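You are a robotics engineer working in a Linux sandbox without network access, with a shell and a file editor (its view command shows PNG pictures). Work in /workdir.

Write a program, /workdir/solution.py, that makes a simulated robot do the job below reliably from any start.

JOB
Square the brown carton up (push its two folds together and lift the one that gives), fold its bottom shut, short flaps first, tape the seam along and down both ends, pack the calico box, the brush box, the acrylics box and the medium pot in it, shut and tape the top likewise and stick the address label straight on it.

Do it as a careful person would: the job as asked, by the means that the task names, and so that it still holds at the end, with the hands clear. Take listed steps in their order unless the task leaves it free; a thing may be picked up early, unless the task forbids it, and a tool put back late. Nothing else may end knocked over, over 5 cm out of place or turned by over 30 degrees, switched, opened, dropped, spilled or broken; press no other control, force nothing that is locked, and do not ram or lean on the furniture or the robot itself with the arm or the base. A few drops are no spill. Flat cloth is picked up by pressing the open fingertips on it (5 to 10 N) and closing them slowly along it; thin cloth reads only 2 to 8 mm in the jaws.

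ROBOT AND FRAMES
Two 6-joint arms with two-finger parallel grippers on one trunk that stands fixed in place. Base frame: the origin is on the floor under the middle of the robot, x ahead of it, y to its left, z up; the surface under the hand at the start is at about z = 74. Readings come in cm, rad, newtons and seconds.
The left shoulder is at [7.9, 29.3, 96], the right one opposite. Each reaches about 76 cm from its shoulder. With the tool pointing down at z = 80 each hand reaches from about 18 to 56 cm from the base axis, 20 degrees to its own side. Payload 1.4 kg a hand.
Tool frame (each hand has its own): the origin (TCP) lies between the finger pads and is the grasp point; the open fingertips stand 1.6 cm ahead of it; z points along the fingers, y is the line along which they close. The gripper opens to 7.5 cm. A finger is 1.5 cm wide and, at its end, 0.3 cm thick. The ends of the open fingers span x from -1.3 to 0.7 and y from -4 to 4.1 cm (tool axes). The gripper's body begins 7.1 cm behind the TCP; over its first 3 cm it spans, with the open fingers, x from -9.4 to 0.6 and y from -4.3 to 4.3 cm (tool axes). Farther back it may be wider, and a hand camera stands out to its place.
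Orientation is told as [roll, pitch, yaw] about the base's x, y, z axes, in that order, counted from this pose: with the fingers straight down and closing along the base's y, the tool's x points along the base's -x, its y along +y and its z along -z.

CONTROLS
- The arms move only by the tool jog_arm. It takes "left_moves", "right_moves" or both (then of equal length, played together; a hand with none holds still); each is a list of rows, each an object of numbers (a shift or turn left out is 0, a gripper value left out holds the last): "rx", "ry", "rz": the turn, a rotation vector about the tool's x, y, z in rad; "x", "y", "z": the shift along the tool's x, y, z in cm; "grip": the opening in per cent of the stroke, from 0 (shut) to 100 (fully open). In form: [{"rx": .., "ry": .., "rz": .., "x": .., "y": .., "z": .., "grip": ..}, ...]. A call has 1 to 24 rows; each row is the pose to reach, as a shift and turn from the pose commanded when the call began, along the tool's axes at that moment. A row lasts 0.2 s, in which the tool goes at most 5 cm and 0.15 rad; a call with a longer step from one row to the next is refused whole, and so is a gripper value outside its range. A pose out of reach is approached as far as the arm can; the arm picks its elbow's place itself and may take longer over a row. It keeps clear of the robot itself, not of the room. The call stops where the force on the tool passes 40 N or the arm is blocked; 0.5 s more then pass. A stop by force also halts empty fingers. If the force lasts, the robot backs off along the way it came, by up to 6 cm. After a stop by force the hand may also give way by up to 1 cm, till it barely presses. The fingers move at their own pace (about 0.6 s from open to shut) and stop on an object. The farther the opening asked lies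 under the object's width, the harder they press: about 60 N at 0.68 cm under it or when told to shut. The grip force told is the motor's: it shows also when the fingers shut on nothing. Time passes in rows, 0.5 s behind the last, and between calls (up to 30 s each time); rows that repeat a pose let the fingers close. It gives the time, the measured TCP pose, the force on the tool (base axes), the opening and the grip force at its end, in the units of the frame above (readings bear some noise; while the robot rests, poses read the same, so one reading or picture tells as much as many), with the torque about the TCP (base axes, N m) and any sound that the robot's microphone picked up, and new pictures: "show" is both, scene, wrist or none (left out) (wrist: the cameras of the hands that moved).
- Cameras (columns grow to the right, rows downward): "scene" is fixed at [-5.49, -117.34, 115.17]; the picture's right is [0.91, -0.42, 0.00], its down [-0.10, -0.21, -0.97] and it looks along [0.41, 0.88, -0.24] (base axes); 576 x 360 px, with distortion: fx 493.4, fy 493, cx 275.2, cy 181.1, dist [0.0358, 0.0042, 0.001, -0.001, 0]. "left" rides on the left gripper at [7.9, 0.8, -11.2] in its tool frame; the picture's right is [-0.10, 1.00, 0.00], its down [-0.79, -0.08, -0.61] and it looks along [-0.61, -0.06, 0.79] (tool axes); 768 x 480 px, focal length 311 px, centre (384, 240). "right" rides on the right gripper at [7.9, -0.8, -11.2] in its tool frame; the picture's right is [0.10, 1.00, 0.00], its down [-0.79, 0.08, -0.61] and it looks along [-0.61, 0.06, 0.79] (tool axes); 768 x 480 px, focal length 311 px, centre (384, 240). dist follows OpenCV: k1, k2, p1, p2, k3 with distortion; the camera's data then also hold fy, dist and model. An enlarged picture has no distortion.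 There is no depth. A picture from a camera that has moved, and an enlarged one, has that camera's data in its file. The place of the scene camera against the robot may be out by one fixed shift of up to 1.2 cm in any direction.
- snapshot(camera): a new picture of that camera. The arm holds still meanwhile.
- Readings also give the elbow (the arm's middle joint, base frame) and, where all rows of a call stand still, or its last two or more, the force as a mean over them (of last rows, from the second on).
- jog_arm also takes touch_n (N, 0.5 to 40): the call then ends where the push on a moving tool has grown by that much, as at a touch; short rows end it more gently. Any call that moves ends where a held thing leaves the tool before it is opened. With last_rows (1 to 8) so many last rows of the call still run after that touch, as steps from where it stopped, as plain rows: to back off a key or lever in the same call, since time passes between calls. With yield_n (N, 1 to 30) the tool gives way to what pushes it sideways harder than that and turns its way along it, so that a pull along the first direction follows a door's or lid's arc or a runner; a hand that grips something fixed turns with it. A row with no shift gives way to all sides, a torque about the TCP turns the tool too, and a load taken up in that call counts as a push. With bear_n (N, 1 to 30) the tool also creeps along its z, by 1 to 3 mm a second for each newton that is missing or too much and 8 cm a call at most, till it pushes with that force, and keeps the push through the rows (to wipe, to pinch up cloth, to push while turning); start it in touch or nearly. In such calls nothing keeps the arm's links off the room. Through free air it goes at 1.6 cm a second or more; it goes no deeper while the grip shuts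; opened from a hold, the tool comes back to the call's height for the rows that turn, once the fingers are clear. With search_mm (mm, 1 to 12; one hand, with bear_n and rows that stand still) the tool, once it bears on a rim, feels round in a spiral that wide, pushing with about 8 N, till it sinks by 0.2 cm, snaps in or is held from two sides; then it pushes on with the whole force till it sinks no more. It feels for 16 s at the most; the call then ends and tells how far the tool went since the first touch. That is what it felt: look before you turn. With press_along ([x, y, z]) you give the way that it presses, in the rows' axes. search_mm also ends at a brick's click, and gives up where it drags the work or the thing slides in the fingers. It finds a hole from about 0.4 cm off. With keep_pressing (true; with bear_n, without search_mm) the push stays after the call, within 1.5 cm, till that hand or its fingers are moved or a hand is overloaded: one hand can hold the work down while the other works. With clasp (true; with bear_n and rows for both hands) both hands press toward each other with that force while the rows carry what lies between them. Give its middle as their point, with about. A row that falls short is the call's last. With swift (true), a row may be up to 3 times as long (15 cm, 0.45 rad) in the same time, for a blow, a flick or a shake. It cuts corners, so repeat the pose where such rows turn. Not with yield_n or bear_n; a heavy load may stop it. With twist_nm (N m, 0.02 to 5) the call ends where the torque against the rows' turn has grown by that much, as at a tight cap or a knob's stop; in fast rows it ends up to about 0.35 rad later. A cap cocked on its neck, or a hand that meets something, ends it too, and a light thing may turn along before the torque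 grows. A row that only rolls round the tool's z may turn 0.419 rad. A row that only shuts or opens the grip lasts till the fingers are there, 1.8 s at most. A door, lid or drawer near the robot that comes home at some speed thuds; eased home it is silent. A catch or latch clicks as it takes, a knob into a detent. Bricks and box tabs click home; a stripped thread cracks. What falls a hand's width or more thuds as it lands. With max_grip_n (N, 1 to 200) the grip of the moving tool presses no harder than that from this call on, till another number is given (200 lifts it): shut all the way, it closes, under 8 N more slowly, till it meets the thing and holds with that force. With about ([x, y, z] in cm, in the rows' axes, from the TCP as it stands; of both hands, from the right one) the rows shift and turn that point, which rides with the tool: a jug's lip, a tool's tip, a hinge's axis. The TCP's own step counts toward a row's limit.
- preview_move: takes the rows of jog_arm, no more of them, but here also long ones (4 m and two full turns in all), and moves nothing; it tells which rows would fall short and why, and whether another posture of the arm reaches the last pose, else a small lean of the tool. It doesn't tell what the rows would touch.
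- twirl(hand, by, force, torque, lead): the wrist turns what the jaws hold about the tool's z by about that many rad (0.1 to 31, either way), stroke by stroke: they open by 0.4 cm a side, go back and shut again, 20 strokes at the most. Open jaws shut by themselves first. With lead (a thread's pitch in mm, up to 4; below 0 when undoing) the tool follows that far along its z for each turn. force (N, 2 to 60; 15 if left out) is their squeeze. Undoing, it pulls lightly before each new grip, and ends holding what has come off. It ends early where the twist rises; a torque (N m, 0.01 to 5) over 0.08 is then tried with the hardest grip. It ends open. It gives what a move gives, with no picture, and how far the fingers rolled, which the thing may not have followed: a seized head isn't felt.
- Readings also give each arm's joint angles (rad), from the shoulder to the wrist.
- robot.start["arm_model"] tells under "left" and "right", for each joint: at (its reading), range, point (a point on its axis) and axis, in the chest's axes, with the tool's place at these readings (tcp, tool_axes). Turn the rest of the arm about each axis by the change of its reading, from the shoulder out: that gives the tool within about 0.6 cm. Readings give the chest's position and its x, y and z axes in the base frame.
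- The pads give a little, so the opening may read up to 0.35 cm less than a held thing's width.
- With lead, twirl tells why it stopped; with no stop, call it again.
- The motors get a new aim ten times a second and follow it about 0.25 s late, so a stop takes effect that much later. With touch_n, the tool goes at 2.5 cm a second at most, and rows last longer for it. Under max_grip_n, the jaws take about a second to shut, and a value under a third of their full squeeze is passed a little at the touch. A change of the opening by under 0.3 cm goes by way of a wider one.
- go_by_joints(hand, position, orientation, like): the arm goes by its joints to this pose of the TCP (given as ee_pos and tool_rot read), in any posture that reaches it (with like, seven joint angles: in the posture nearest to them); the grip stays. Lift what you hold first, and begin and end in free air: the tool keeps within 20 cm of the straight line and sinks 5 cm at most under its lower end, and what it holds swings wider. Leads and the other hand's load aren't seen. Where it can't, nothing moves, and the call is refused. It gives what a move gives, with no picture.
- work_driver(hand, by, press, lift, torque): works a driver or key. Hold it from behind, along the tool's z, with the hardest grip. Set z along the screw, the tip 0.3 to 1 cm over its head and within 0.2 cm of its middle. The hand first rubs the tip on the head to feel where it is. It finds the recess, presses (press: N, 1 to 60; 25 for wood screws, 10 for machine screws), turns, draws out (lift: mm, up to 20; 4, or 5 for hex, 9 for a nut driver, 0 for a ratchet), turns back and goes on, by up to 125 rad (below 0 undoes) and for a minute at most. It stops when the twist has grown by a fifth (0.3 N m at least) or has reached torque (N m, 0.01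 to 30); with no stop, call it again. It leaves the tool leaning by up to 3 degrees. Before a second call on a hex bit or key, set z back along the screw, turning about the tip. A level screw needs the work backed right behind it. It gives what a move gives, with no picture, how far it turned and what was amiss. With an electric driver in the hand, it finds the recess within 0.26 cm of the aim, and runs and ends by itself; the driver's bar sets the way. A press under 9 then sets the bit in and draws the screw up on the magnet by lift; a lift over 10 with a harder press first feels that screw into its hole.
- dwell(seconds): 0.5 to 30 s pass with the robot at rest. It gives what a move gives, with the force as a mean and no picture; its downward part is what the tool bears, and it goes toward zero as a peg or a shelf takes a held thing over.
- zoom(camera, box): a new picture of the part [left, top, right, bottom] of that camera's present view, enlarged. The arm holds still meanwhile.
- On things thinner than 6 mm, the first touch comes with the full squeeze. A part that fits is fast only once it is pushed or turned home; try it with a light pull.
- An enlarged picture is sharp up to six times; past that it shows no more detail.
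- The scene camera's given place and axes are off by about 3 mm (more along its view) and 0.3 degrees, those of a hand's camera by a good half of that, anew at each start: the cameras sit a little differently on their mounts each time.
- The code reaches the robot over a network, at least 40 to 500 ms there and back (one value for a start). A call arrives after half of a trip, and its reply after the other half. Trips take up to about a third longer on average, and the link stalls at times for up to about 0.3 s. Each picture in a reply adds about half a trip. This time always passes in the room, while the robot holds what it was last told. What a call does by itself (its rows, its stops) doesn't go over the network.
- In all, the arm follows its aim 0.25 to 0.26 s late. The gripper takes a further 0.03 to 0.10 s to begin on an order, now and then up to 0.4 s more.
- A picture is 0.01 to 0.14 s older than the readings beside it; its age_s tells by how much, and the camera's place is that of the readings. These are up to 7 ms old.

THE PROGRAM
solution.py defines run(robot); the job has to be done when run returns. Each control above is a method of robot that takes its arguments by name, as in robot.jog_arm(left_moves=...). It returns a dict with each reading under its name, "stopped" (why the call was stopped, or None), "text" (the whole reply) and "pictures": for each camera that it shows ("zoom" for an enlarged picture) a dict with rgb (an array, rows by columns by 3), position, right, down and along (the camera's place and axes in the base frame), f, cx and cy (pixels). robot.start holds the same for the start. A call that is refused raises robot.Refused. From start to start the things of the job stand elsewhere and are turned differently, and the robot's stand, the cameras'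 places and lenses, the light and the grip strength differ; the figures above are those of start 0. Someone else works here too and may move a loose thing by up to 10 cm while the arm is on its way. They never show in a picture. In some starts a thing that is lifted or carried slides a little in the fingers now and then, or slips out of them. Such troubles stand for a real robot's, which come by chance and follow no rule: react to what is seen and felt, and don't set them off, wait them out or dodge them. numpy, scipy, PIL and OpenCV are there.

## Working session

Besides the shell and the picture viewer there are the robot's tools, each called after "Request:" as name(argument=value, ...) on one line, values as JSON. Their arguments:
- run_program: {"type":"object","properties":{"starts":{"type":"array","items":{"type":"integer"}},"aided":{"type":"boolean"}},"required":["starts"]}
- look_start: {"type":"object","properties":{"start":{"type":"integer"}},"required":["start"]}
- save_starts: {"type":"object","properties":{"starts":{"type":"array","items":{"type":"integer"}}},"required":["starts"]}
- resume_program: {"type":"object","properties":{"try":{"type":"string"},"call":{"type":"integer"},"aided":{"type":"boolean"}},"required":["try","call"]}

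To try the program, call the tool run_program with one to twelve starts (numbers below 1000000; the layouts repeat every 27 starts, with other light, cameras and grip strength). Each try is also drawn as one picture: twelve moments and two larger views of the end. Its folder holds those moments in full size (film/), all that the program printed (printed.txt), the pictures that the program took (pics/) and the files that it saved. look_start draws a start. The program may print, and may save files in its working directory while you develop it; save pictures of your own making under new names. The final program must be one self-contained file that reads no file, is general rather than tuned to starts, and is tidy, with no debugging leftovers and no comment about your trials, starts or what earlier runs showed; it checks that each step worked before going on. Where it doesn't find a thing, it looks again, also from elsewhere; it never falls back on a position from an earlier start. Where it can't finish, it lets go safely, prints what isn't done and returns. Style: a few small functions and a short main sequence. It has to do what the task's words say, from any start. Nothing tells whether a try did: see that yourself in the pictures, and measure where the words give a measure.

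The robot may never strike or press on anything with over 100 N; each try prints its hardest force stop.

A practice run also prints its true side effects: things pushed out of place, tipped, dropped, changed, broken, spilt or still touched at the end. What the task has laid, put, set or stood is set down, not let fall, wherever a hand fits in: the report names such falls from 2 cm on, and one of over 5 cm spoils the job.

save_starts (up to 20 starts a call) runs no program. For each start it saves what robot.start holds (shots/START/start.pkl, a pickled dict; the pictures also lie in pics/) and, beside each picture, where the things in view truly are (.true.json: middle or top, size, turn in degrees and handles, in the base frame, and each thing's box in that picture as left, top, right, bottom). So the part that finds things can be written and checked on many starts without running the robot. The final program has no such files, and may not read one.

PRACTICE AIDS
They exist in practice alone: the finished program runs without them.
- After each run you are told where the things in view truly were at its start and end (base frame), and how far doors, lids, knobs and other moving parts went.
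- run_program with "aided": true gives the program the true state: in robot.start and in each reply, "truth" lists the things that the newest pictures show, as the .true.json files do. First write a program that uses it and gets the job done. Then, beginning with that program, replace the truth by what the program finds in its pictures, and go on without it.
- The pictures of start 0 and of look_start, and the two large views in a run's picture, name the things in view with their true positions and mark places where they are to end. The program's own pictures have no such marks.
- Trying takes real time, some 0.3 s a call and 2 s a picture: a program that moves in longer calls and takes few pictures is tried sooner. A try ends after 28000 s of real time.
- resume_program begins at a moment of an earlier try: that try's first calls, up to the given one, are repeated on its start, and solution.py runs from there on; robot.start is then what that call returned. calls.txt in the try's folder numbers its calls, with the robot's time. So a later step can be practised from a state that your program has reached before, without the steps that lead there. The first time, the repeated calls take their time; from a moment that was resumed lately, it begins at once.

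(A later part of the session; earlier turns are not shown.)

```bash
cd /workdir && cat src/a_core.py
```

```text
import contextlib
import copy
import itertools
import re

import cv2
import numpy as np
from scipy import sparse
from scipy.optimize import least_squares
from scipy.sparse.csgraph import connected_components
from scipy.spatial.transform import Rotation

HANDS = ('left', 'right')
TABLE = 74.0

# ---------------------------------------------------------------- geometry


def turn(axis, degrees):
    """The pose that turns about x, y or z."""
    i, j = {'x': (1, 2), 'y': (2, 0), 'z': (0, 1)}[axis]
    c, s = np.cos(np.radians(degrees)), np.sin(np.radians(degrees))
    T = np.eye(4)
    T[i, i], T[i, j], T[j, i], T[j, j] = c, -s, s, c
    return T


def shift(x=0.0, y=0.0, z=0.0):
    T = np.eye(4)
    T[:3, 3] = x, y, z
    return T


def pose(position, R):
    T = shift(*position)
    T[:3, :3] = R
    return T


def inv(T):
    return pose(-T[:3, :3].T @ T[:3, 3], T[:3, :3].T)


def apply(T, points):
    return np.asarray(points, float) @ T[:3, :3].T + T[:3, 3]


def unit(v):
    return np.asarray(v, float) / np.linalg.norm(v, axis=-1, keepdims=True)


def rotvec(R):
    return Rotation.from_matrix(R[:3, :3]).as_rotvec()


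def matrix(vector):
    return cv2.Rodrigues(np.asarray(vector, float))[0]


def blend(A, B, s):
    return pose(A[:3, 3] * (1 - s) + B[:3, 3] * s, matrix(s * rotvec(B @ inv(A))) @ A[:3, :3])


def gap(A, B):
    """Distance (cm) and angle (degrees) between two poses."""
    cosine = (np.trace(A[:3, :3].T @ B[:3, :3]) - 1) / 2
    return np.linalg.norm(A[:3, 3] - B[:3, 3]), np.degrees(np.arccos(np.clip(cosine, -1, 1)))


def close(A, B, distance, angle):
    return np.all(np.less(gap(A, B), (distance, angle)))


def wrap(degrees, period=360.0):
    return (degrees + period / 2) % period - period / 2


def heading(v):
    return np.degrees(np.arctan2(v[1], v[0]))


def toward(bearing, dip):
    return (turn('z', bearing) @ turn('y', dip))[:3, 0]


def on_table(x, y, bearing):
    return shift(x, y, TABLE) @ turn('z', bearing)


def lattice(*axes):
    return np.stack(np.meshgrid(*axes, indexing='ij'), -1).reshape(-1, len(axes)).astype(float)


# ---------------------------------------------------------------- the arms

LIMITS = np.array([[-2.583, 3.019], [-1.536, 2.059], [0.56, 3.054],
                   [-1.536, 1.536], [0.035, 3.107], [-2.059, 2.059]])
FRICTION = np.radians([0.35, 1.1, 0.96, 0.83, 0.72, 0.62])  # how far each motor trails its aim
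PLAY = np.radians([0.36, 0.1, 0.06, 0.38, 0.36, 0.87])      # how far each link can trail its motor
LEAD = FRICTION + PLAY * np.tanh(FRICTION / 0.01)
STIFFNESS = np.array([8000, 8000, 8000, 1000, 1000, 1000])  # N cm per rad
TIP = np.array([-0.3, 0.0, 1.6])
EDGE = np.array([0.55, 0.0, 1.6])                           # the end of the fingers' straight edge
DOWN = turn('y', 180)
FREE = np.zeros(3)
UP = np.array([0.0, 0.0, 1.0])
PARK = {'left': [-0.3, -0.5, 1.85, 1.2, 1.57, 0], 'right': [-0.45, -0.35, 1.85, 1.2, 1.57, 0]}


def hull(width):
    """Points on the outside of a hand with its jaws so far open."""
    finger = [[x, width / 2 + y, z] for back, y, z in ((-1, 0.3, 1.6), (-2.9, 0.8, -2), (-6, 1.4, -4.5), (-9.4, 2.1, -7))
              for x in (back, back / 2, 0.6)]
    return np.r_[finger, np.multiply(finger, [1, -1, 1]), lattice((-9.4, -4.4, 0.6), (-4.4, 0, 4.4), (-7.1, -10)),
                 lattice((5, 9.6), (-1.9, 1.9), (-10.4, -12.9)), lattice((-8, -1), (-3.5, 3.5), (-14, -19))]


class Unfinished(Exception):
    """A step of the job has not worked."""


def require(condition, trouble):
    if not condition:
        raise Unfinished(trouble)


class Arm:
    """One arm's kinematics and what is known of its state."""

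    def __init__(self, hand, start):
        self.hand, self.side = hand, 1 if hand == 'right' else -1
        self.base = np.array([6.0, -30.0 * self.side, 96.0])
        self.offset, self.drift = np.zeros(6), np.zeros(3)
        self.hold(None)
        self.read(start)
        self.sent, self.astray = self.motors, False
        self.relax()
        view = start['pictures'][hand]
        axes = Rotation.from_matrix(np.array([view['right'], view['down'], view['along']]).T)
        self.camera = inv(self.fk(self.motors)) @ pose(view['position'], axes.as_matrix())
        self.grey = np.median(view['rgb'][380:450, 250:500], axis=(0, 1))   # the gripper's own colour

    def read(self, reply):
        self.motors = np.delete(reply[self.hand + '_joint angles'], 2)
        self.width = reply[self.hand + '_gripper_width']
        self.force = np.array(reply[self.hand + '_wrist_force'])

    def hold(self, thing, grasp=None):
        self.load, self.grasp, self.tip = thing, grasp, TIP

    def check_load(self):
        thing = self.load
        if thing and np.abs(self.width - thing.widths).min() > 0.6:
            thing.values = np.r_[(self.pose @ inv(self.grasp))[:2, 3], thing.values[2]]
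            self.hold(None)
            raise Unfinished(f'the {thing.name} is not in the fingers')

    def relax(self):
        """Aim at where the arm is."""
        self.aim, self.goal = self.motors, self.joints
        self.lead, self.bias, self.give = np.zeros((3, 6))
        self.push = np.zeros(3)

    def row(self, aim, width):
        step = inv(self.fk(self.sent)) @ self.fk(aim)
        row = dict(zip(('x', 'y', 'z', 'rx', 'ry', 'rz'), map(float, np.r_[step[:3, 3], rotvec(step)])))
        return row if width is None else dict(row, grip=float(np.clip(width / 0.075, 0, 100)))

    @property
    def joints(self):
        """The true joint angles: the motors', their zero errors and the gears' play."""
        return self.motors + self.offset + PLAY * np.tanh((self.motors - self.sent) / 0.01)

    @property
    def pose(self):
        return self.fk(self.joints)

    @property
    def lag(self):
        return gap(self.pose, self.fk(self.goal))[0]

    def bracing(self, way, share=0.6):
        """Stages in which the hand stays and meets a share of the other hand's sideways push along a way."""
        return [(self.fk(self.goal), self.push * UP - [share, share, 0] * push) for _, push in way]

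    def chain(self, q):
        """The tool's pose, and a point on and the direction of each joint's axis."""
        d, s = np.degrees(q), self.side
        links = [shift(*self.base + self.drift) @ turn('z', s * d[0]), shift(2) @ turn('y', d[1]),
                 shift(z=26.4) @ turn('y', d[2]), shift(-6, 0, 24.5) @ turn('y', d[3]),
                 shift(z=7.4) @ turn('x', s * (d[4] - 90)), turn('z', s * d[5])]
        frames = np.array(list(itertools.accumulate(links, np.matmul)))
        axes = frames[range(6), :3, [2, 1, 1, 1, 0, 2]] * np.array([s, 1, 1, 1, s, s])[:, None]
        return frames[5] @ shift(4.4, 0, 16.63), frames[:, :3, 3], axes

    def fk(self, q):
        return self.chain(q)[0]

    def ik(self, T):
        """Joint angles for a pose, and the room (rad) left to the nearest limit."""
        wrist = apply(T, [-4.4, 0, -16.63]) - self.base - self.drift
        yaw = np.arctan2(wrist[1], wrist[0])
        R = (turn('z', -np.degrees(yaw)) @ T)[:3, :3]
        pitch = np.arctan2(R[0, 2], R[2, 2]) % (2 * np.pi)
        bend = -np.arcsin(np.clip(R[1, 2], -1, 1))
        roll = np.arctan2(R[1, 0], R[1, 1])
        r = np.hypot(*wrist[:2]) - 2 - 7.4 * np.sin(pitch)
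        z = wrist[2] - 7.4 * np.cos(pitch)
        upper, fore, crook = 26.4, np.hypot(24.5, 6), np.arctan2(6, 24.5)
        cosine = (r * r + z * z - upper ** 2 - fore ** 2) / (2 * upper * fore)
        elbow = np.arccos(np.clip(cosine, -1, 1))
        lift = np.arctan2(r, z) - np.arctan2(fore * np.sin(elbow), upper + fore * np.cos(elbow))
        q = np.array([self.side * yaw, lift, elbow + crook, pitch - lift - elbow - crook,
                      np.pi / 2 + self.side * bend, self.side * roll])
        motors = q - self.offset
        room = min(np.min(motors - LIMITS[:, 0]), np.min(LIMITS[:, 1] - motors))
        return q, room - 3 * max(cosine - 1, 0)

    def outline(self, T, width):
        """Points on the outside of the hand, its wrist motor and the forearm at a pose."""
        _, points, axes = self.chain(self.ik(T)[0])
        spine = np.r_[[points[4] - 6.5 * self.side * axes[4]], np.linspace(points[2], points[3], 5)]
        return np.r_[apply(T, hull(width)), np.concatenate(spine[:, None] + lattice(*[(-3, 3)] * 3))]

    def body_room(self, T):
        """How far the arm keeps from the trunk and the beam under the shoulders, truly and as its motors read."""
        x, y, z = np.r_[self.outline(T, 7.5), self.outline(self.fk(self.ik(T)[0] - self.offset), 7.5) - self.drift].T
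        return min(np.hypot(x, y).min() - 7, np.hypot(np.maximum(x - 11, 0), np.maximum(z - 90, 0)).min())

    def extent(self):
        """Points on the outside of the hand and of its load, in the tool's frame."""
        return np.r_[hull(self.width), apply(inv(self.grasp), self.load.foot())] if self.load else hull(self.width)

    def vantage(self, target, distance, slope=85, bearing=None, obstacles=()):
        """The posture in which the camera sees a point from a distance, as near to that slope as it can."""
        facing = shift(*target) @ turn('z', heading(target - self.base) if bearing is None else bearing)
        sight = self.camera @ turn('x', 15) @ turn('z', -90) @ shift(z=distance)
        options = []
        for dip, roll in itertools.product(range(20, 95, 5), (0, 45, -45, 90, -90)):
            T = facing @ turn('y', 90 + dip) @ turn('z', roll) @ inv(sight)
            q, room = self.ik(T)
            hand = self.outline(self.fk(self.posture(q)), 7.5)
            clear = min([2.5] + [thing.distance(hand) for thing in obstacles])
            options.append((300 * min(room, 0.08) + 100 * clear + 10 * min(self.body_room(T), 6) - abs(dip - slope), q))
        return max(options, key=lambda option: option[0])[1]

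    def within_reach(self, T, room=0.05):
        """A pose, turned outward about the tip as far as the reach demands."""
        tip = apply(T, self.tip)
        axis = unit(np.cross(T[:3, 2], tip - self.base))
        leans = [0] if self.ik(T)[1] > room else np.arange(0, 0.9, 0.025)
        options = {lean: pose(tip, matrix(lean * axis)) @ shift(*-tip) @ T for lean in leans}
        return options[max(leans, key=lambda lean: min(self.ik(options[lean])[1], room) - 0.5 * lean)]

    def posture(self, end):
        """The joint angles nearest to a pose, or to other joint angles, within the limits."""
        return np.clip(self.ik(self.within_reach(end))[0] if np.ndim(end) == 2 else end, *LIMITS.T + self.offset)

    def route(self, end, over):
        """Postures that take the hand and its load up to a height over the table, across and down to an end."""
        def raised(q, share=1.0):
            T, rise = self.fk(q), 0
            for _ in range(2):
                rise += max(TABLE + over - apply(self.fk(self.posture(shift(z=rise) @ T)), extent)[:, 2].min(), 0)
            return self.posture(shift(z=share * rise) @ T) if share * rise > 0 else q
        end, shares, extent = self.posture(end), (0, 0.2, 0.4, 0.7), self.extent()
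        return np.array([raised(self.goal, s) for s in shares] + [raised(q) for q in np.linspace(self.goal, end, 7)]
                        + [raised(end, s) for s in shares[::-1]])

    def stages(self, way):
        """The (pose, push) pairs of a way, from the present goal on."""
        stages = [(self.fk(self.goal), self.push)]
        for stage in way if isinstance(way, list) else [way]:
            T, push = stage if isinstance(stage, tuple) else (stage, stages[-1][1])
            stages.append((T, np.array(push, float)))
        return stages

    def aim_for(self, q, push):
        """The motors' aim that takes the joints on to q against their friction."""
        self.push = push
        give = self.strain(q)
        self.lead = np.clip(self.lead + 4 * (q - self.goal) + give - self.give, -LEAD, LEAD)
        self.goal, self.give = q, give
        aim = q - self.offset + self.lead + self.bias + give
        return np.clip(aim, LIMITS[:, 0] + 0.01, LIMITS[:, 1] - 0.01)

    def strain(self, q):
        """How far the soft joints give under the load and under the push that the tip is to exert."""
        T, points, axes = self.chain(q)
        torques = np.cross(axes, apply(T, self.tip) - points) @ self.push
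        if self.load:
            middle = apply(T @ inv(self.grasp), self.load.solids[-1].mean(0))
            torques += np.cross(axes, middle - points)[:, 2] * self.load.weight
        return torques / STIFFNESS

    def felt(self):
        """The push that the tip exerts, told by how far the joints are off their aims."""
        T, points, axes = self.chain(self.joints)
        give = np.cross(axes, apply(T, self.tip) - points) / STIFFNESS[:, None]
        extra = self.sent - self.motors - self.strain(self.joints) - self.lead * FRICTION / LEAD
        return self.push + np.linalg.lstsq(give / FRICTION[:, None], extra / FRICTION, rcond=None)[0]


class Rig:
    """Moves the hands along paths of true poses and takes pictures."""

    def __init__(self, robot):
        self.robot = robot
        self.arms = {hand: Arm(hand, robot.start) for hand in HANDS}
        self.left, self.right = self.arms['left'], self.arms['right']
        self.reply = robot.start

    def free_arms(self):
        return [arm for arm in self.arms.values() if not (arm.load or arm.push.any())]

    def play(self, aims, grips=None, **options):
        """Run rows of motor aims, with jaw widths spread over them."""
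        count = max(map(len, aims.values()))
        rows = [{hand: [aims[hand][i] if hand in aims else arm.aim, None] for hand, arm in self.arms.items()}
                for i in range(count)]
        for hand, widths in (grips or {}).items():
            widths = np.atleast_1d(widths)
            for row, s in zip(rows, np.linspace(0, 1, count)):
                row[hand][1] = np.interp(s, np.linspace(0, 1, len(widths)), widths)
        for hand, arm in self.arms.items():
            arm.aim = rows[-1][hand][0]
        interruptions = 0
        while rows:
            rows = self.subdivide(self.subdivide(rows))
            hands = [hand for hand, arm in self.arms.items() if hand in aims or np.any(arm.sent != arm.aim)]
            stopped = self.send(rows[:24], hands, **options)
            done, short = re.search(r'row (\d+)', stopped), re.search(r'short by (\d+\.?\d*)', stopped)
            rows = rows[min(int(done[1]) if done else 24, len(rows)) - ('left the tool' in stopped):]
            interruptions += np.clip(float(short[1]) / 3, 0.3, 1) ** 2 if short else bool(stopped) + 3 * ('force' in stopped)
            strained = 'blocked' in stopped and (len(self.free_arms()) < 2 or 'blocked (' not in stopped)
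            require(interruptions < 10 and (strained or re.search('^$|left the tool|out of reach|force', stopped)), stopped)

    def send(self, rows, hands, **options):
        """Run rows in one call; tells what cut them short, if anything did."""
        moves = {hand + '_moves': [self.arms[hand].row(*row[hand]) for row in rows] for hand in hands}
        self.reply = self.robot.jog_arm(**moves, **options)
        stopped, short = self.reply['stopped'], re.findall('out of reach.*', self.reply['text'])
        for hand, arm in self.arms.items():
            arm.read(self.reply)
            arm.sent = arm.motors if stopped else rows[-1][hand][0]
            arm.astray = not stopped and (arm.astray or short and hand in hands)
            if arm.astray:
                self.anchor(arm)
        for arm in self.arms.values():
            arm.check_load()
        return stopped or ' '.join(short)

    def anchor(self, arm):
        """Rows that fall short leave the commanded pose unknown: make it the measured one."""
        arm.sent = arm.motors + arm.give + arm.lead / 2
        position, orientation, like = (self.reply[arm.hand + key] for key in ('_ee_pos', '_tool_rot', '_joint angles'))
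        with contextlib.suppress(self.robot.Refused):
            self.robot.go_by_joints(hand=arm.hand, position=position, orientation=orientation, like=like)
            arm.sent, arm.astray = arm.motors, False

    def subdivide(self, rows):
        """Split rows that are longer than the controller allows."""
        short, last = [], {hand: arm.sent for hand, arm in self.arms.items()}
        for row in rows:
            gaps = [gap(arm.fk(last[hand]), arm.fk(row[hand][0])) for hand, arm in self.arms.items()]
            n = int(np.max(np.array(gaps) / [4.6, 7.9])) + 1
            short += [{hand: [q + (last[hand] - q) * i / n, width] for hand, (q, width) in row.items()}
                      for i in reversed(range(n))]
            last = {hand: row[hand][0] for hand in row}
        return short

    def run_joints(self, paths, grips=None, hold=1, **options):
        aims = {hand: [self.arms[hand].aim_for(*step) for step in path] for hand, path in paths.items()}
        self.play({hand: a + a[-1:] * hold for hand, a in aims.items()}, grips, **options)

    def move(self, left=None, right=None, speed=15.0, **options):
        """Straight moves through a stage or a list of stages; two lists run in step.

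        A stage is a pose, or a pose and the push that the tip is to exert there."""
        ways = {hand: self.arms[hand].stages(way) for hand, way in zip(HANDS, (left, right)) if way is not None}
        paths = {hand: [] for hand in ways}
        for k in range(1, max(map(len, ways.values()))):
            legs = {hand: way[k - 1] + way[k] for hand, way in ways.items()}
            sizes = np.array([(*gap(A, B), np.linalg.norm(b - a)) for A, a, B, b in legs.values()])
            n = int(np.max(sizes / [0.2 * speed, min(7.0, 0.8 * speed), 2.1])) + 1
            for (hand, (A, a, B, b)), s in itertools.product(legs.items(), np.arange(1, n + 1) / n):
                paths[hand].append((self.arms[hand].posture(blend(A, B, s)), a + s * (b - a)))
        self.run_joints(paths, **options)

    def swing(self, left=None, right=None, over=0.0, **options):
        """Moves by the joints to poses or joint angles, keeping so high over the table on the way."""
        routes = {hand: self.arms[hand].route(end, over) for hand, end in zip(HANDS, (left, right)) if end is not None}
        steps = {hand: np.abs(np.diff(route, axis=0)).max(1) for hand, route in routes.items()}
        gone = {hand: np.r_[0, np.cumsum(step + np.minimum(step, 0.04))] for hand, step in steps.items()}
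        count = max(int(gone[hand][-1] / (0.12 if self.arms[hand].load else 0.22)) for hand in routes) + 3
        shares = np.sin(np.linspace(0, np.pi / 2, count)[1:]) ** 2
        paths = {hand: np.transpose([np.interp(shares * gone[hand][-1], gone[hand], joint) for joint in route.T])
                 for hand, route in routes.items()}
        for hand in paths:
            self.arms[hand].bias = np.zeros(6)
        self.run_joints({hand: [(q, FREE) for q in path] for hand, path in paths.items()}, **options)

    def settle(self, *hands, within=0.2, tries=3):
        """Correct what friction and load leave between the hands and their goals."""
        for _ in range(tries):
            aims = {}
            for hand in hands:
                arm = self.arms[hand]
                distance, angle = gap(arm.pose, arm.fk(arm.goal))
                if distance > within or angle > 6 * within:
                    miss = arm.goal - arm.joints
                    least = np.where(miss * arm.lead > 0, 0.002, 0.004)
                    miss[(np.abs(miss) < least) | (np.abs(arm.aim[:, None] - LIMITS).min(1) < 0.011)] = 0
                    arm.lead = np.where(miss * arm.lead < 0.8 * np.abs(miss) * LEAD, 0.8 * np.sign(miss) * LEAD, arm.lead)
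                    arm.bias = arm.bias + 0.8 * miss
                    aims[hand] = [arm.aim_for(arm.goal, arm.push)] * 2
            if not aims:
                return
            self.play(aims)

    def grip(self, force=200, **widths):
        self.play({hand: [self.arms[hand].aim] * 2 for hand in widths}, widths, max_grip_n=force)

    def look(self, hand):
        """A picture from a hand's camera, with the other hand masked where it presses on something."""
        view = View(self.robot.snapshot(camera=hand)['pictures'][hand], self.arms.get(hand))
        for arm in self.arms.values():
            if arm.push.any():
                points = hull(arm.width)
                paint(view.free, view.project(apply(arm.pose, points[points[:, 0] < 1])), 0)
        return view


def hand_at(point, along, camera_side, own=TIP):
    """The tool pose with its own point at a point, the fingers along one way and the camera on another side."""
    z = unit(along)
    y = unit(np.cross(z, camera_side))
    return pose(point, np.c_[np.cross(y, z), y, z]) @ shift(*-np.asarray(own))
```

```bash
cd /workdir && cat src/f_bench.py src/j_main.py; cat exp/common.py; ls runs/125_start191; cat runs/125_start191/printed.txt; head -5 runs/125_start191/calls.txt
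```

```text
# ---------------------------------------------------------------- the bench: looking, finding room and carrying

class Bench:
    """The things on the table, and where there is room between them."""
    CORNER = np.array([0, -90, TABLE])

    def __init__(self, rig):
        views = survey(rig)
        self.rig, self.carton, self.gun, self.label, self.goods = rig, Carton(), Gun(), Label(), goods()
        self.things = [self.carton, self.gun, self.label] + self.goods
        for thing in [thing for thing in self.things if not thing.find(views, 50)]:
            self.locate(thing)
        self.gun_place, self.lowered = self.gun.values.copy(), None
        votes, seen = chart(views, ['table'], shift(*self.CORNER), (100, 150), 1)
        self.bare = np.uint8(votes > 0.3 * seen + 0.2)
        for thing in self.things:
            paint(self.bare, (apply(thing.pose, thing.foot()) - self.CORNER)[:, :2], 1)
        self.bare = cv2.erode(cv2.dilate(cv2.medianBlur(self.bare, 3), np.ones((13, 13))), np.ones((15, 15)))

    @property
    def stand(self):
        return self.stands[self.carton.stance > BOTTOM_UP]

    def is_bare(self, points):
        columns, rows = np.clip((points[:, :2] - self.CORNER[:2]).round(), 0, [99, 149]).astype(int).T
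        return self.bare[rows, columns]

    def bears(self, place):
        return self.is_bare(place[:2] + lattice((-4, 0, 4), (-4, 0, 4))).any()

    def travel(self, left=None, right=None, jaws=(None, None)):
        """Take the hands over all things to poses or postures, and set their jaws on the way."""
        top = max(solid[:, 2].max() for thing in self.things for solid in thing.bulk())
        grips = {hand: np.repeat([arm.width, width], 2)
                 for (hand, arm), width in zip(self.rig.arms.items(), jaws) if width is not None}
        self.rig.swing(left, right, over=top + 2.5, grips=grips, hold=3)

    def visit(self, arm, end, width=7.5):
        """Take one hand somewhere, and the other out of its way."""
        ends = {other.hand: PARK[other.hand] for other in self.rig.free_arms()}
        self.travel(**{**ends, arm.hand: end}, jaws=[width if hand == arm.hand else None for hand in HANDS])

    def look_at(self, arm, *vantage):
        self.visit(arm, arm.vantage(*vantage, obstacles=self.things))
        self.view = self.rig.look(arm.hand)
        return self.view

    def locate(self, thing, *forms, looks=1, first=None):
        """Look at a thing; where it is not seen, look again from elsewhere, and then at what was most like it."""
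        thing.hunch = last = thing.values
        for reaches in ((12, 20, 50), (50, 50)):
            x, y, *_ = thing.hunch if self.bears(thing.hunch) else last
            target, views = np.array([x, y, TABLE + 0.7 * thing.bulk()[0][:, 2].max()]), []
            arms = sorted(self.rig.free_arms(), key=lambda arm: (arm is not first) * np.linalg.norm(arm.base - target))
            for k, reach in enumerate(reaches):
                arm, bearing, back = arms[-(k % 2)], None, k + 2 * (self.rig.right not in arms)
                if k == 1 and np.linalg.norm(arm.base - target) > 78:
                    arm, bearing = arms[0], heading(target - arms[0].base) + 35 * arms[0].side
                views.append(self.look_at(arm, target, (36, 42, 46, 48, 46)[back], (60, 50, 40, 45, 30)[back], bearing))
                for skipped in range(len(views) - looks + 1):
                    if thing.find(views[skipped:], reach, *forms) and self.bears(thing.values):
                        return thing.pose if np.hypot(*(thing.values - last)[:2]) < 13 else self.locate(thing, *forms)
                    thing.values = last
        raise Unfinished(f'the {thing.name} is not to be found')

    def clearance(self, points, ignored):
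        return min(thing.distance(points) for thing in self.others(ignored))

    def others(self, thing):
        return [other for other in self.things if other is not thing]

    def places(self, thing, wish, turns, others, margin=1.5, reach=30):
        """Places on the bare table that keep clear of others, the nearest to the wished one first."""
        steps = np.arange(-reach, reach + 1, 1.5)
        changes, foot = lattice(steps, steps, turns), thing.foot()
        for values in wish + changes[np.argsort(np.linalg.norm(changes * [1, 1, 0.15], axis=1))]:
            points = apply(on_table(*values), foot)
            if self.is_bare(points).all() and all(other.distance(points) > margin for other in others):
                yield values

    def holds(self, thing, T, arms, styles):
        """The arms and styles of grasp that can take a thing at a pose, best first, each with its cost."""
        options = []
        for arm, (style, cost) in itertools.product(arms, styles.items()):
            tool = T @ thing.grasp(*style)
            if reaches(arm, tool):
                hand = np.r_[arm.outline(tool, thing.size[1] + thing.slack), apply(tool, hull(7.5) - 9 * UP)]
                room = min(self.clearance(hand, thing), self.carton.distance(hand) - 0.8)
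                cost += 8 * max(1 - room, 0) + max(6.5 - arm.body_room(tool), 0) + 0.2 * abs(arm.ik(tool)[0][5])
                options.append((cost, arm, style))
        return sorted(options, key=lambda option: option[0])

    def plan(self, thing, places):
        """An arm and a grasp that take a thing to one of the first places, or None."""
        options = self.holds(thing, thing.pose, self.rig.free_arms(), thing.styles())
        options = [(arm, thing.grasp(*style)) for cost, arm, style in options if cost < options[0][0] + 4][:60]
        for place in itertools.islice(places, 400):
            for arm, grasp in options:
                T = on_table(*place) @ grasp
                if reaches(arm, T, 6.5) and self.clearance(arm.outline(T, thing.size[1] + 2), thing) > 1.2:
                    return arm, grasp, place
        return None


def reaches(arm, T, room=4.5):
    farther = shift(*toward(heading(T[:3, 3] - arm.base), 0) + 4 * UP)
    return (arm.ik(T)[1] > 0.05 and arm.ik(farther @ T)[1] > -0.03
            and all(arm.body_room(T @ shift(z=-back)) > room for back in (0, 9)))


def take(bench, thing, arm, grasp):
    """Grip a thing, watching it on the way down."""
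    rig, hand, expected, moved = bench.rig, arm.hand, thing.pose, f'the {thing.name} is no longer where it was'
    width = thing.size[1] + thing.slack
    grasp = shift(z=max(0.5 - apply(grasp, hull(width))[:, 2].min(), 0)) @ grasp
    bench.visit(arm, arm.within_reach(expected @ grasp @ shift(z=-9), 0.2))
    require(thing.find([rig.look(hand)], 4, 0.45) and close(expected, thing.pose, 3, 12), moved)
    rig.move(**{hand: thing.pose @ grasp @ shift(z=-4)}, grips={hand: width}, hold=2)
    rig.settle(hand, tries=2)
    require(thing is bench.gun or thing.stays(rig.look(hand)), moved)
    rig.move(**{hand: thing.pose @ grasp}, speed=5)
    rig.settle(hand, within=0.35, tries=1)
    rig.grip(thing.grip_force, **{hand: 0})
    arm.hold(thing, shift(z=arm.pose[2, 3] - TABLE - grasp[2, 3]) @ grasp)
    arm.check_load()


def lift_off(arm, height):
    """The way that eases a hand's push and raises it."""
    return [(shift(z=z) @ arm.fk(arm.goal), FREE) for z in (0, height)]


def let_go(rig, arm, slack):
    width = arm.load.size[1] + slack
    arm.hold(None)
    rig.move(**{arm.hand: (arm.fk(arm.goal), FREE)}, grips={arm.hand: [0, 0, width, width]}, hold=4)
    rig.move(**{arm.hand: lift_off(arm, 5)}, hold=0)


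def put_down(bench, arm, place):
    """Carry the held thing to a place on the table, as low as the other things allow."""
    rig, thing, T = bench.rig, arm.load, on_table(*place) @ arm.grasp
    for lift in (3, 5.5, 7.5, 10, 14, 20):
        if all(bench.clearance(apply(arm.fk(q), arm.extent()), thing) > 1.6 for q in arm.route(T, lift)[4:-4]):
            break
    rig.swing(**{arm.hand: shift(z=3) @ T}, over=lift)
    rig.move(**{arm.hand: [shift(z=0.8) @ T, shift(z=0.2) @ T, (T, -(0.5 + 0.7 * thing.weight) * UP)]}, speed=8)
    require(place is thing.values or arm.pose[2, 3] < T[2, 3] + 0.9, f'the {thing.name} does not come down')
    let_go(rig, arm, 2)
    thing.values = np.array(place)


def carry(bench, thing, places):
    """Carry a thing to the first of some places that a hand can serve; tells whether there was one."""
    if plan := bench.plan(thing, places):
        arm, grasp, place = plan
        take(bench, thing, arm, grasp)
        put_down(bench, arm, place)
        bench.locate(thing)
    return bool(plan)


def set_aside(bench, thing, kept):
    """Move a thing out of some spaces, toward the left arm."""
    bench.locate(thing)
    wish = np.r_[thing.values[:2] + 8 * unit(bench.rig.left.base[:2] - thing.values[:2]), thing.values[2]]
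    require(carry(bench, thing, bench.places(thing, wish, range(-90, 91, 15), kept + bench.others(thing), 2)),
            f'the {thing.name} cannot be moved out of the way')


def free_hands(bench):
    """Draw the empty hands back and park them, then put down what is held where it came from."""
    rig = bench.rig

    def relax():
        rig.left.relax()
        rig.right.relax()

    def draw_back():
        rig.move(**{arm.hand: [arm.pose] * 4 + [shift(z=1) @ arm.pose @ shift(z=-3)] for arm in rig.free_arms()},
                 grips={arm.hand: arm.width + 1.2 for arm in rig.free_arms()}, speed=6)

    def park():
        bench.travel(**{arm.hand: PARK[arm.hand] for arm in rig.free_arms()})

    def lay_down():
        for arm in rig.arms.values():
            if arm.load:
                put_down(bench, arm, arm.load.values)
    for step in (relax, draw_back, park, lay_down, lay_down, park):
        try:
            step()
        except Unfinished:
            relax()


# ---------------------------------------------------------------- the job

JOB = {'make room': make_room,
       'square the carton up': square_up,
       'fold and tape its bottom': lambda bench: close_carton(bench, BOTTOM_UP),
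       'turn it over': turn_over,
       'pack the goods': pack_goods,
       'fold and tape its top': lambda bench: close_carton(bench, UPRIGHT),
       'stick the label on': stick_label}


def persevere(bench, step):
    """Do a step; after a mishap, free the hands, look again and go on. Tells whether it got done."""
    for attempt in range(8):
        try:
            if attempt:
                bench.locate(bench.carton, bench.carton.forms(), looks=2)
            step(bench)
            return True
        except (Unfinished, bench.rig.robot.Refused) as mishap:
            print(f'Mishap: {mishap}.'); note_mishap()
            free_hands(bench)
    return False


def run(robot):
    undone = list(JOB)
    try:
        bench = Bench(Rig(robot))
        while undone and persevere(bench, JOB[undone[0]]):
            undone.pop(0)
        if not persevere(bench, put_gun_back):
            undone.append('put the tape gun back')
        bench.travel(**PARK)
    except (Unfinished, robot.Refused) as trouble:
        print(f'Stopped: {trouble}.')
    print(f'Not done: {", ".join(undone)}.' if undone else 'The carton is packed, taped and labelled.')
def TR(k): return G['rec'].truth[k]
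def flat_frame():
    # origin: on the table under the front wall's middle; x away from the robot, y to the left
    t=TR('front bottom flap'); c=np.array(TR('brown carton')['centre']); p=np.array(TR('back wall')['pivot'])
    y=unit((c-p)*[1,1,0]); return pose([c[0],c[1],74],np.c_[np.cross(y,[0,0,1]),y,[0,0,1]])
def tipF(arm,F,own=TIP): return apply(inv(F)@arm.pose,own).round(2).tolist()
def cam_at(arm,eye,target):
    best=None
    for a in range(0,360,20):
        z=unit(np.subtract(target,eye)); x=unit(np.cross(z,[np.cos(np.radians(a)),np.sin(np.radians(a)),0]))
        T=pose(eye,np.c_[x,np.cross(z,x),z])@turn('x',-24)@inv(arm.camera); q,room=arm.ik(T)
        low=apply(T,[[0,4,1.6],[0,-4,1.6],[-9.4,5,-7],[-9.4,-5,-7]])
        if low[:,2].min()<82: room-=5
        if best is None or room>best[0]: best=room,T
    print('room',best[0]); return best[1]
def zoomw(tag,arm,at,s=112):
    v=View(G['start']['pictures'][arm.hand],arm); u=v.project(at); u=np.clip(u,[s,s/1.6],[768-s,480-s/1.6])
    p=G['rec'].zoom(camera=arm.hand,box=[float(b) for b in (u[0]-s,u[1]-s/1.6,u[0]+s,u[1]+s/1.6)])['pictures']['zoom']; keep(tag,View(p,arm))
def spit(c,psi): return shift(*c)@turn('z',psi)@turn('y',90)   # z along the axis, x down
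def truthK(end='bottom'):
    T=G['rec'].truth; R=G['rec']
    p={k:np.array(T[f'{k} {end} flap']['pivot']) for k in('left','right','front','back')}; stale=[k for k in p if f'{k} {end} flap' not in R.fresh]
    if stale: print('stale',stale)
    c=(p['left']+p['right'])/2; h=wrap(heading(p['right']-p['left'])+45,180)-45; print('C',c,round(h)); return shift(*c[:2],74)@turn('z',h)
dirn=lambda h,p:(turn('z',h)@turn('y',p))[:3,0]
def onflap(a,r,o): s,c=np.sin(np.radians(a)),np.cos(np.radians(a)); return -r*s+o*c, r*c+o*s
ROLLER=np.array([14.15,-5.05,2.75])
def gunC(x,z,th,y=0): return shift(x,y,z)@turn('y',-th)@pose([0,0,0],np.array([[0,0,-1],[1,0,0],[0,-1,0]]).T)@shift(*-ROLLER)
def gun_truth(): t=TR('red tape gun'); return shift(*t['centre'][:2],74)@turn('z',t['yaw'])
def others():
    R=G['rec']
    for k in R.fresh:
        if 'tape' in k: print('   ',k,{a:b for a,b in R.truth[k].items() if a not in('name','box')})
def roller(C,held):
    R=G['rig'].right; T=inv(C)@R.pose@held; p=apply(T,ROLLER); x=T[:3,0]; z=T[:3,2]
    return f'roller {p} th {np.degrees(np.arctan2(x[0],-x[2])):.0f} axis yaw {np.degrees(np.arcsin(z[0])):.0f} tilt {np.degrees(np.arcsin(z[2])):.0f} felt {R.felt()@C[:3,:3]}'
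def inhand(th,h='right'):
    R=G['rec']
    if th.name not in R.fresh: return '?'
    t=R.truth[th.name]; return _v(apply(inv(G['rig'].arms[h].pose),t['centre']))+f" tilt {t['tilt']}"
def rest_of_close(bench):
    take_gun(bench); run_tape(bench); put_down(bench, bench.rig.right, bench.gun.values); require(taped(bench), 'tape')
def steps(rig,S,upto='end'):
    names=['cal','room','square','bottom','over','pack','top','label','back','end']; F=[None,*JOB.values(),put_gun_back,lambda b:b.travel(**PARK)]
    at=G.get('from')
    if at is None: S['bench']=Bench(rig); checkpoint('cal'); at='cal'
    b=S['bench']
    if 'site' in b.__dict__: b.stands=choose_stands(b)
    b.carton.__dict__.setdefault('jammed',False); b.carton.__dict__.setdefault('creased',{'fold1':1,'bottom':1,'fold3':3,'top':3,'label':3}.get(at))
    b.gun.__init__(b.gun.values); b.__dict__.setdefault('lowered',None)
    if at in('fold1','fold3'):
        i=names.index({'fold1':'bottom','fold3':'top'}[at]); todo=[rest_of_close]; F[i]=lambda b,f=F[i]:(todo.pop() if todo else f)(b)
    at={'stand1':'square','fold1':'square','stand3':'pack','fold3':'pack'}.get(at,at)
    for i in range(names.index(at)+1,names.index(upto)+1):
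        if not persevere(b,F[i]): return print('GAVE UP',names[i])
        checkpoint(names[i])
calls.txt
film
film.png
pics
printed.txt
solution.py
Mishap: a short flap does not fold.
Mishap: the tape does not cover the seam and both ends.
Mishap: the tape does not cover the seam and both ends.
Mishap: the tape does not cover the seam and both ends.
Mishap: the tape does not cover the seam and both ends.
Mishap: the tape does not cover the seam and both ends.
Mishap: the tape does not cover the seam and both ends.
Mishap: the tape does not cover the seam and both ends.
Not done: fold and tape its bottom, turn it over, pack the goods, fold and tape its top, stick the label on.
1 4.2 s jog_arm
2 4.4 s snapshot
3 4.6 s snapshot
4 8.9 s jog_arm
5 9.0 s snapshot
```

```bash
cd /workdir && cat runs/125_start214/printed.txt; echo; cat runs/125_start196/printed.txt; ls runs/125_start214/pics/*.png | xargs -n1 basename | tr '\n' ' ' | sed 's/.png//g' | cut -c1-2500; echo; cat tools/tapes.py; ./go end; ./dryall 2
```

```text
Mishap: the right flap does not stay over the short ones.
Mishap: the calico box is out of reach.
Mishap: the carton is no longer where it was.
Mishap: the tape gun is not in the fingers.
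Mishap: there is no room to turn the tape gun over.
Mishap: the tape does not cover the seam and both ends.
Mishap: the tape gun is not in the fingers.
Mishap: the tape does not cover the seam and both ends.
Mishap: the tape does not cover the seam and both ends.
Mishap: the tape does not cover the seam and both ends.
Mishap: the tape does not cover the seam and both ends.
Not done: fold and tape its top, stick the label on.

Mishap: the brush box is not in the fingers.
Mishap: the flaps are not held shut.
Mishap: the tape does not cover the seam and both ends.
Mishap: the tape gun is not in the fingers.
Mishap: there is no room to turn the tape gun over.
Mishap: there is no room to turn the tape gun over.
Mishap: the tape gun is not to be found.
Mishap: the tape gun is not to be found.
Mishap: the tape gun is not to be found.
Mishap: the tape gun is not to be found.
Mishap: the tape gun is not to be found.
Mishap: the tape gun is not to be found.
Mishap: the tape gun is not to be found.
Mishap: the tape gun is not to be found.
Mishap: the tape gun is not to be found.
Mishap: the tape gun is not to be found.
Mishap: the tape gun is not to be found.
Not done: fold and tape its top, stick the label on, put the tape gun back.
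000_left 000_right 000_scene 002_left 004_right 006_left 008_right 011_left 012_right 015_left 016_right 019_left 020_right 023_left 024_right 026_left 027_right 030_left 033_left 037_left 049_left 051_right 063_right 079_right 090_right 1002_right 1004_right 1007_left 1012_right 1015_left 1017_right 1019_right 1022_left 1024_right 1026_right 1035_right 1037_right 1039_right 103_right 1041_right 1048_right 105_right 1079_right 1081_right 1084_left 1089_right 1091_right 109_right 1104_right 120_right 123_right 134_right 154_right 160_right 162_left 164_right 167_right 177_right 190_left 194_left 201_right 203_right 206_right 208_right 214_right 267_right 270_right 274_left 283_right 294_right 296_left 307_right 309_left 311_left 313_left 316_left 318_left 320_left 322_left 326_left 336_right 341_right 343_left 345_left 347_left 349_left 351_right 353_right 356_right 360_right 367_left 374_right 376_left 379_right 383_right 388_left 395_right 397_left 400_right 403_right 409_left 421_right 423_left 425_left 427_left 429_left 432_right 434_right 440_left 449_right 451_left 453_left 457_left 465_left 467_right 472_right 479_left 487_right 489_right 491_right 509_right 519_right 531_left 533_left 539_right 541_right 544_right 546_right 552_right 560_right 562_left 564_right 567_right 571_left 573_right 575_right 578_right 581_right 584_right 592_right 595_right 597_right 599_right 601_right 606_right 608_left 610_right 612_right 614_left 626_right 628_right 630_right 636_right 638_right 651_right 653_right 655_right 657_right 670_right 672_right 674_right 688_right 697_right 699_right 701_right 703_right 709_right 738_right 740_right 742_left 747_right 749_left 751_right 753_right 756_left 758_right 760_right 768_right 770_right 772_right 774_right 780_right 787_right 789_left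 791_right 794_right 796_left 798_right 800_right 808_right 810_right 812_right 814_right 821_right 851_right 853_right 855_left 860_right 862_left 864_right 866_right 868_left 870_right 872_right 882_right 884_right 886_right 888_right 895_right 924_right 926_right 928_left 933_right 935_left 937_right 939_right 941_left 943_right 945_right 953_right 962_right 964_right 967_right 969_right 975_right 

# tapes.py RUN:START:k ... : the pictures before/after the k-th taping
import sys,glob
from PIL import Image,ImageDraw
rows=[]
for a in sys.argv[1:]:
    r,s,k=a.split(':'); fs=sorted(glob.glob(f'runs/{r}_start{s}/pics/*.png'),key=lambda f:int(f.split('/')[-1].split('_')[0])); n=[int(f.split('/')[-1].split('_')[0]) for f in fs]
    at=[i for i in range(1,len(n)) if n[i]-n[i-1]>27]; print(a,[(n[i-1],n[i]) for i in at]); i=at[int(k)]; rows.append((a,fs[i-1:i+3]))
W,H=400,250; out=Image.new('RGB',(4*W,H*len(rows)))
for j,(a,fs) in enumerate(rows):
    for k,f in enumerate(fs):
        im=Image.open(f).convert('RGB').crop((160,40,608,320)).resize((W,H),Image.LANCZOS); ImageDraw.Draw(im).text((4,4),a+' '+f.split('/')[-1][:6],fill='cyan'); out.paste(im,(k*W,j*H))
out.save('tmp/m.png')
22:58:35
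slide_flat>touch_folds lE n=1: 2: 0.3 finA-calic0
fold_flaps>roll_right_flap lC n=1: 2: 0.0 body-carton4
bar_long_flaps>visit>T LR n=1: 2: 2.0 tipA-body
close_carton>bar_long_flaps LR n=1: 2: 2.2 tipA-body
close_carton>bar_long_flaps lC n=1: 2: -0.2 body-carton4
lean run_tape right n=1: 2: -13 
roll_to>roll LR n=1: 2: 3.1 tipA-groller
lean along_seam left n=1: 2: -14 
run_tape>along_seam LR n=1: 2: 3.1 tipA-groller
down_near_end>roll rK n=1: 2: 2.0 motor-trunk
lean brace left n=1: 2: -10 
brace blockl n=1: 2: -0.3 F20
roll_to>roll rK n=1: 2: 1.7 motor-trunk
carry>take lE n=1: 2: 0.5 finA-addre0
lean lower_in right n=1: 2: -9 
```

View /workdir/runs/125_start214/film.png

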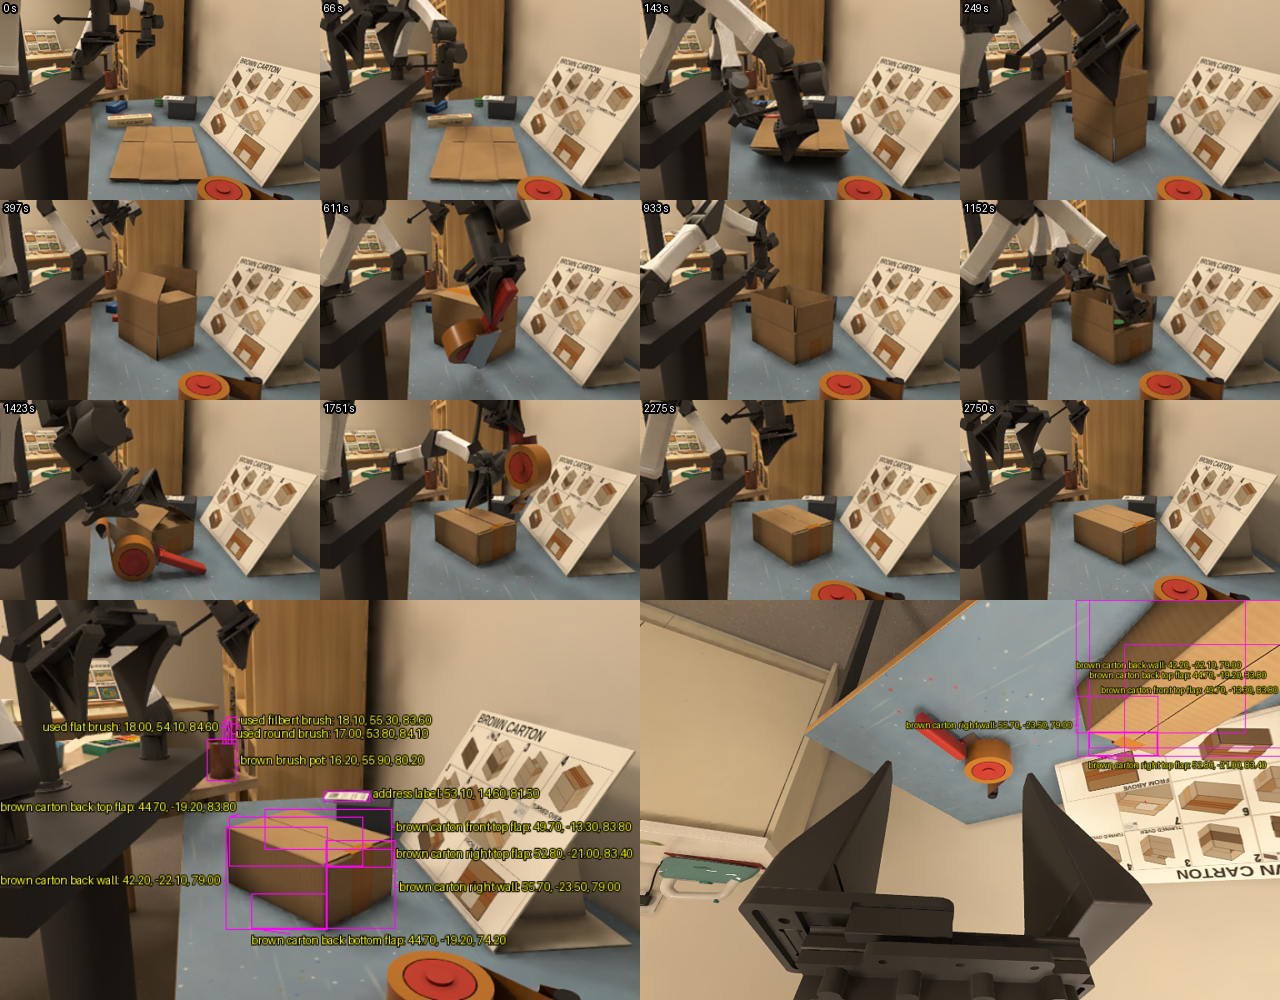

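```bash
cd /workdir && python3 tools/tapes.py 125:214:0 125:214:1 125:214:2 125:214:3 125:214:4 | head -1; sed -n 709,740p runs/125_start214/calls.txt | tr '\n' ';'; echo; sed -n 214,267p runs/125_start214/calls.txt | tr '\n' ';'
```

```text
125:214:0 [(214, 267), (709, 738), (821, 851), (895, 924), (1048, 1079)]
709 1891.6 s snapshot;710 1896.4 s jog_arm;711 1896.7 s snapshot;712 1898.7 s jog_arm;713 1899.9 s jog_arm;714 1901.2 s jog_arm;715 1903.2 s jog_arm;716 1904.8 s jog_arm;717 1905.2 s snapshot;718 1908.6 s jog_arm;719 1911.4 s jog_arm;720 1917.1 s jog_arm;721 1919.0 s jog_arm;722 1920.8 s jog_arm;723 1924.2 s jog_arm;724 1924.5 s snapshot;725 1930.1 s jog_arm;726 1930.4 s snapshot;727 1937.9 s jog_arm;728 1938.2 s snapshot;729 1944.2 s jog_arm;730 1944.5 s snapshot;731 1950.4 s jog_arm;732 1950.7 s snapshot;733 1958.2 s jog_arm;734 1958.5 s snapshot;735 1963.7 s jog_arm;736 1964.0 s snapshot;737 1970.2 s jog_arm;738 1971.9 s jog_arm;739 1975.6 s jog_arm;740 1978.6 s jog_arm;
214 592.2 s jog_arm;215 595.7 s jog_arm;216 601.4 s jog_arm;217 604.8 s jog_arm;218 610.7 s jog_arm;219 614.8 s jog_arm;220 616.2 s jog_arm;221 618.3 s jog_arm;222 620.7 s jog_arm;223 622.4 s jog_arm;224 627.7 s jog_arm;225 628.0 s snapshot;226 634.5 s jog_arm;227 637.3 s jog_arm;228 637.6 s snapshot;229 643.7 s jog_arm;230 644.9 s jog_arm;231 645.2 s snapshot;232 650.9 s jog_arm;233 652.6 s jog_arm;234 653.9 s jog_arm;235 656.4 s jog_arm;236 659.6 s jog_arm;237 663.5 s jog_arm;238 669.2 s jog_arm;239 670.6 s jog_arm;240 671.0 s snapshot;241 678.1 s jog_arm;242 679.5 s jog_arm;243 681.1 s jog_arm;244 682.3 s jog_arm;245 684.7 s jog_arm;246 689.8 s jog_arm;247 693.6 s jog_arm;248 699.5 s jog_arm;249 700.6 s jog_arm;250 701.0 s snapshot;251 706.4 s jog_arm;252 706.7 s snapshot;253 712.4 s jog_arm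;254 713.9 s jog_arm;255 715.1 s jog_arm;256 717.5 s jog_arm;257 723.2 s jog_arm;258 724.4 s jog_arm;259 728.3 s jog_arm;260 734.2 s jog_arm;261 736.4 s jog_arm;262 736.7 s snapshot;263 742.0 s jog_arm;264 742.3 s snapshot;265 746.1 s jog_arm;266 746.4 s snapshot;267 749.6 s jog_arm;
```

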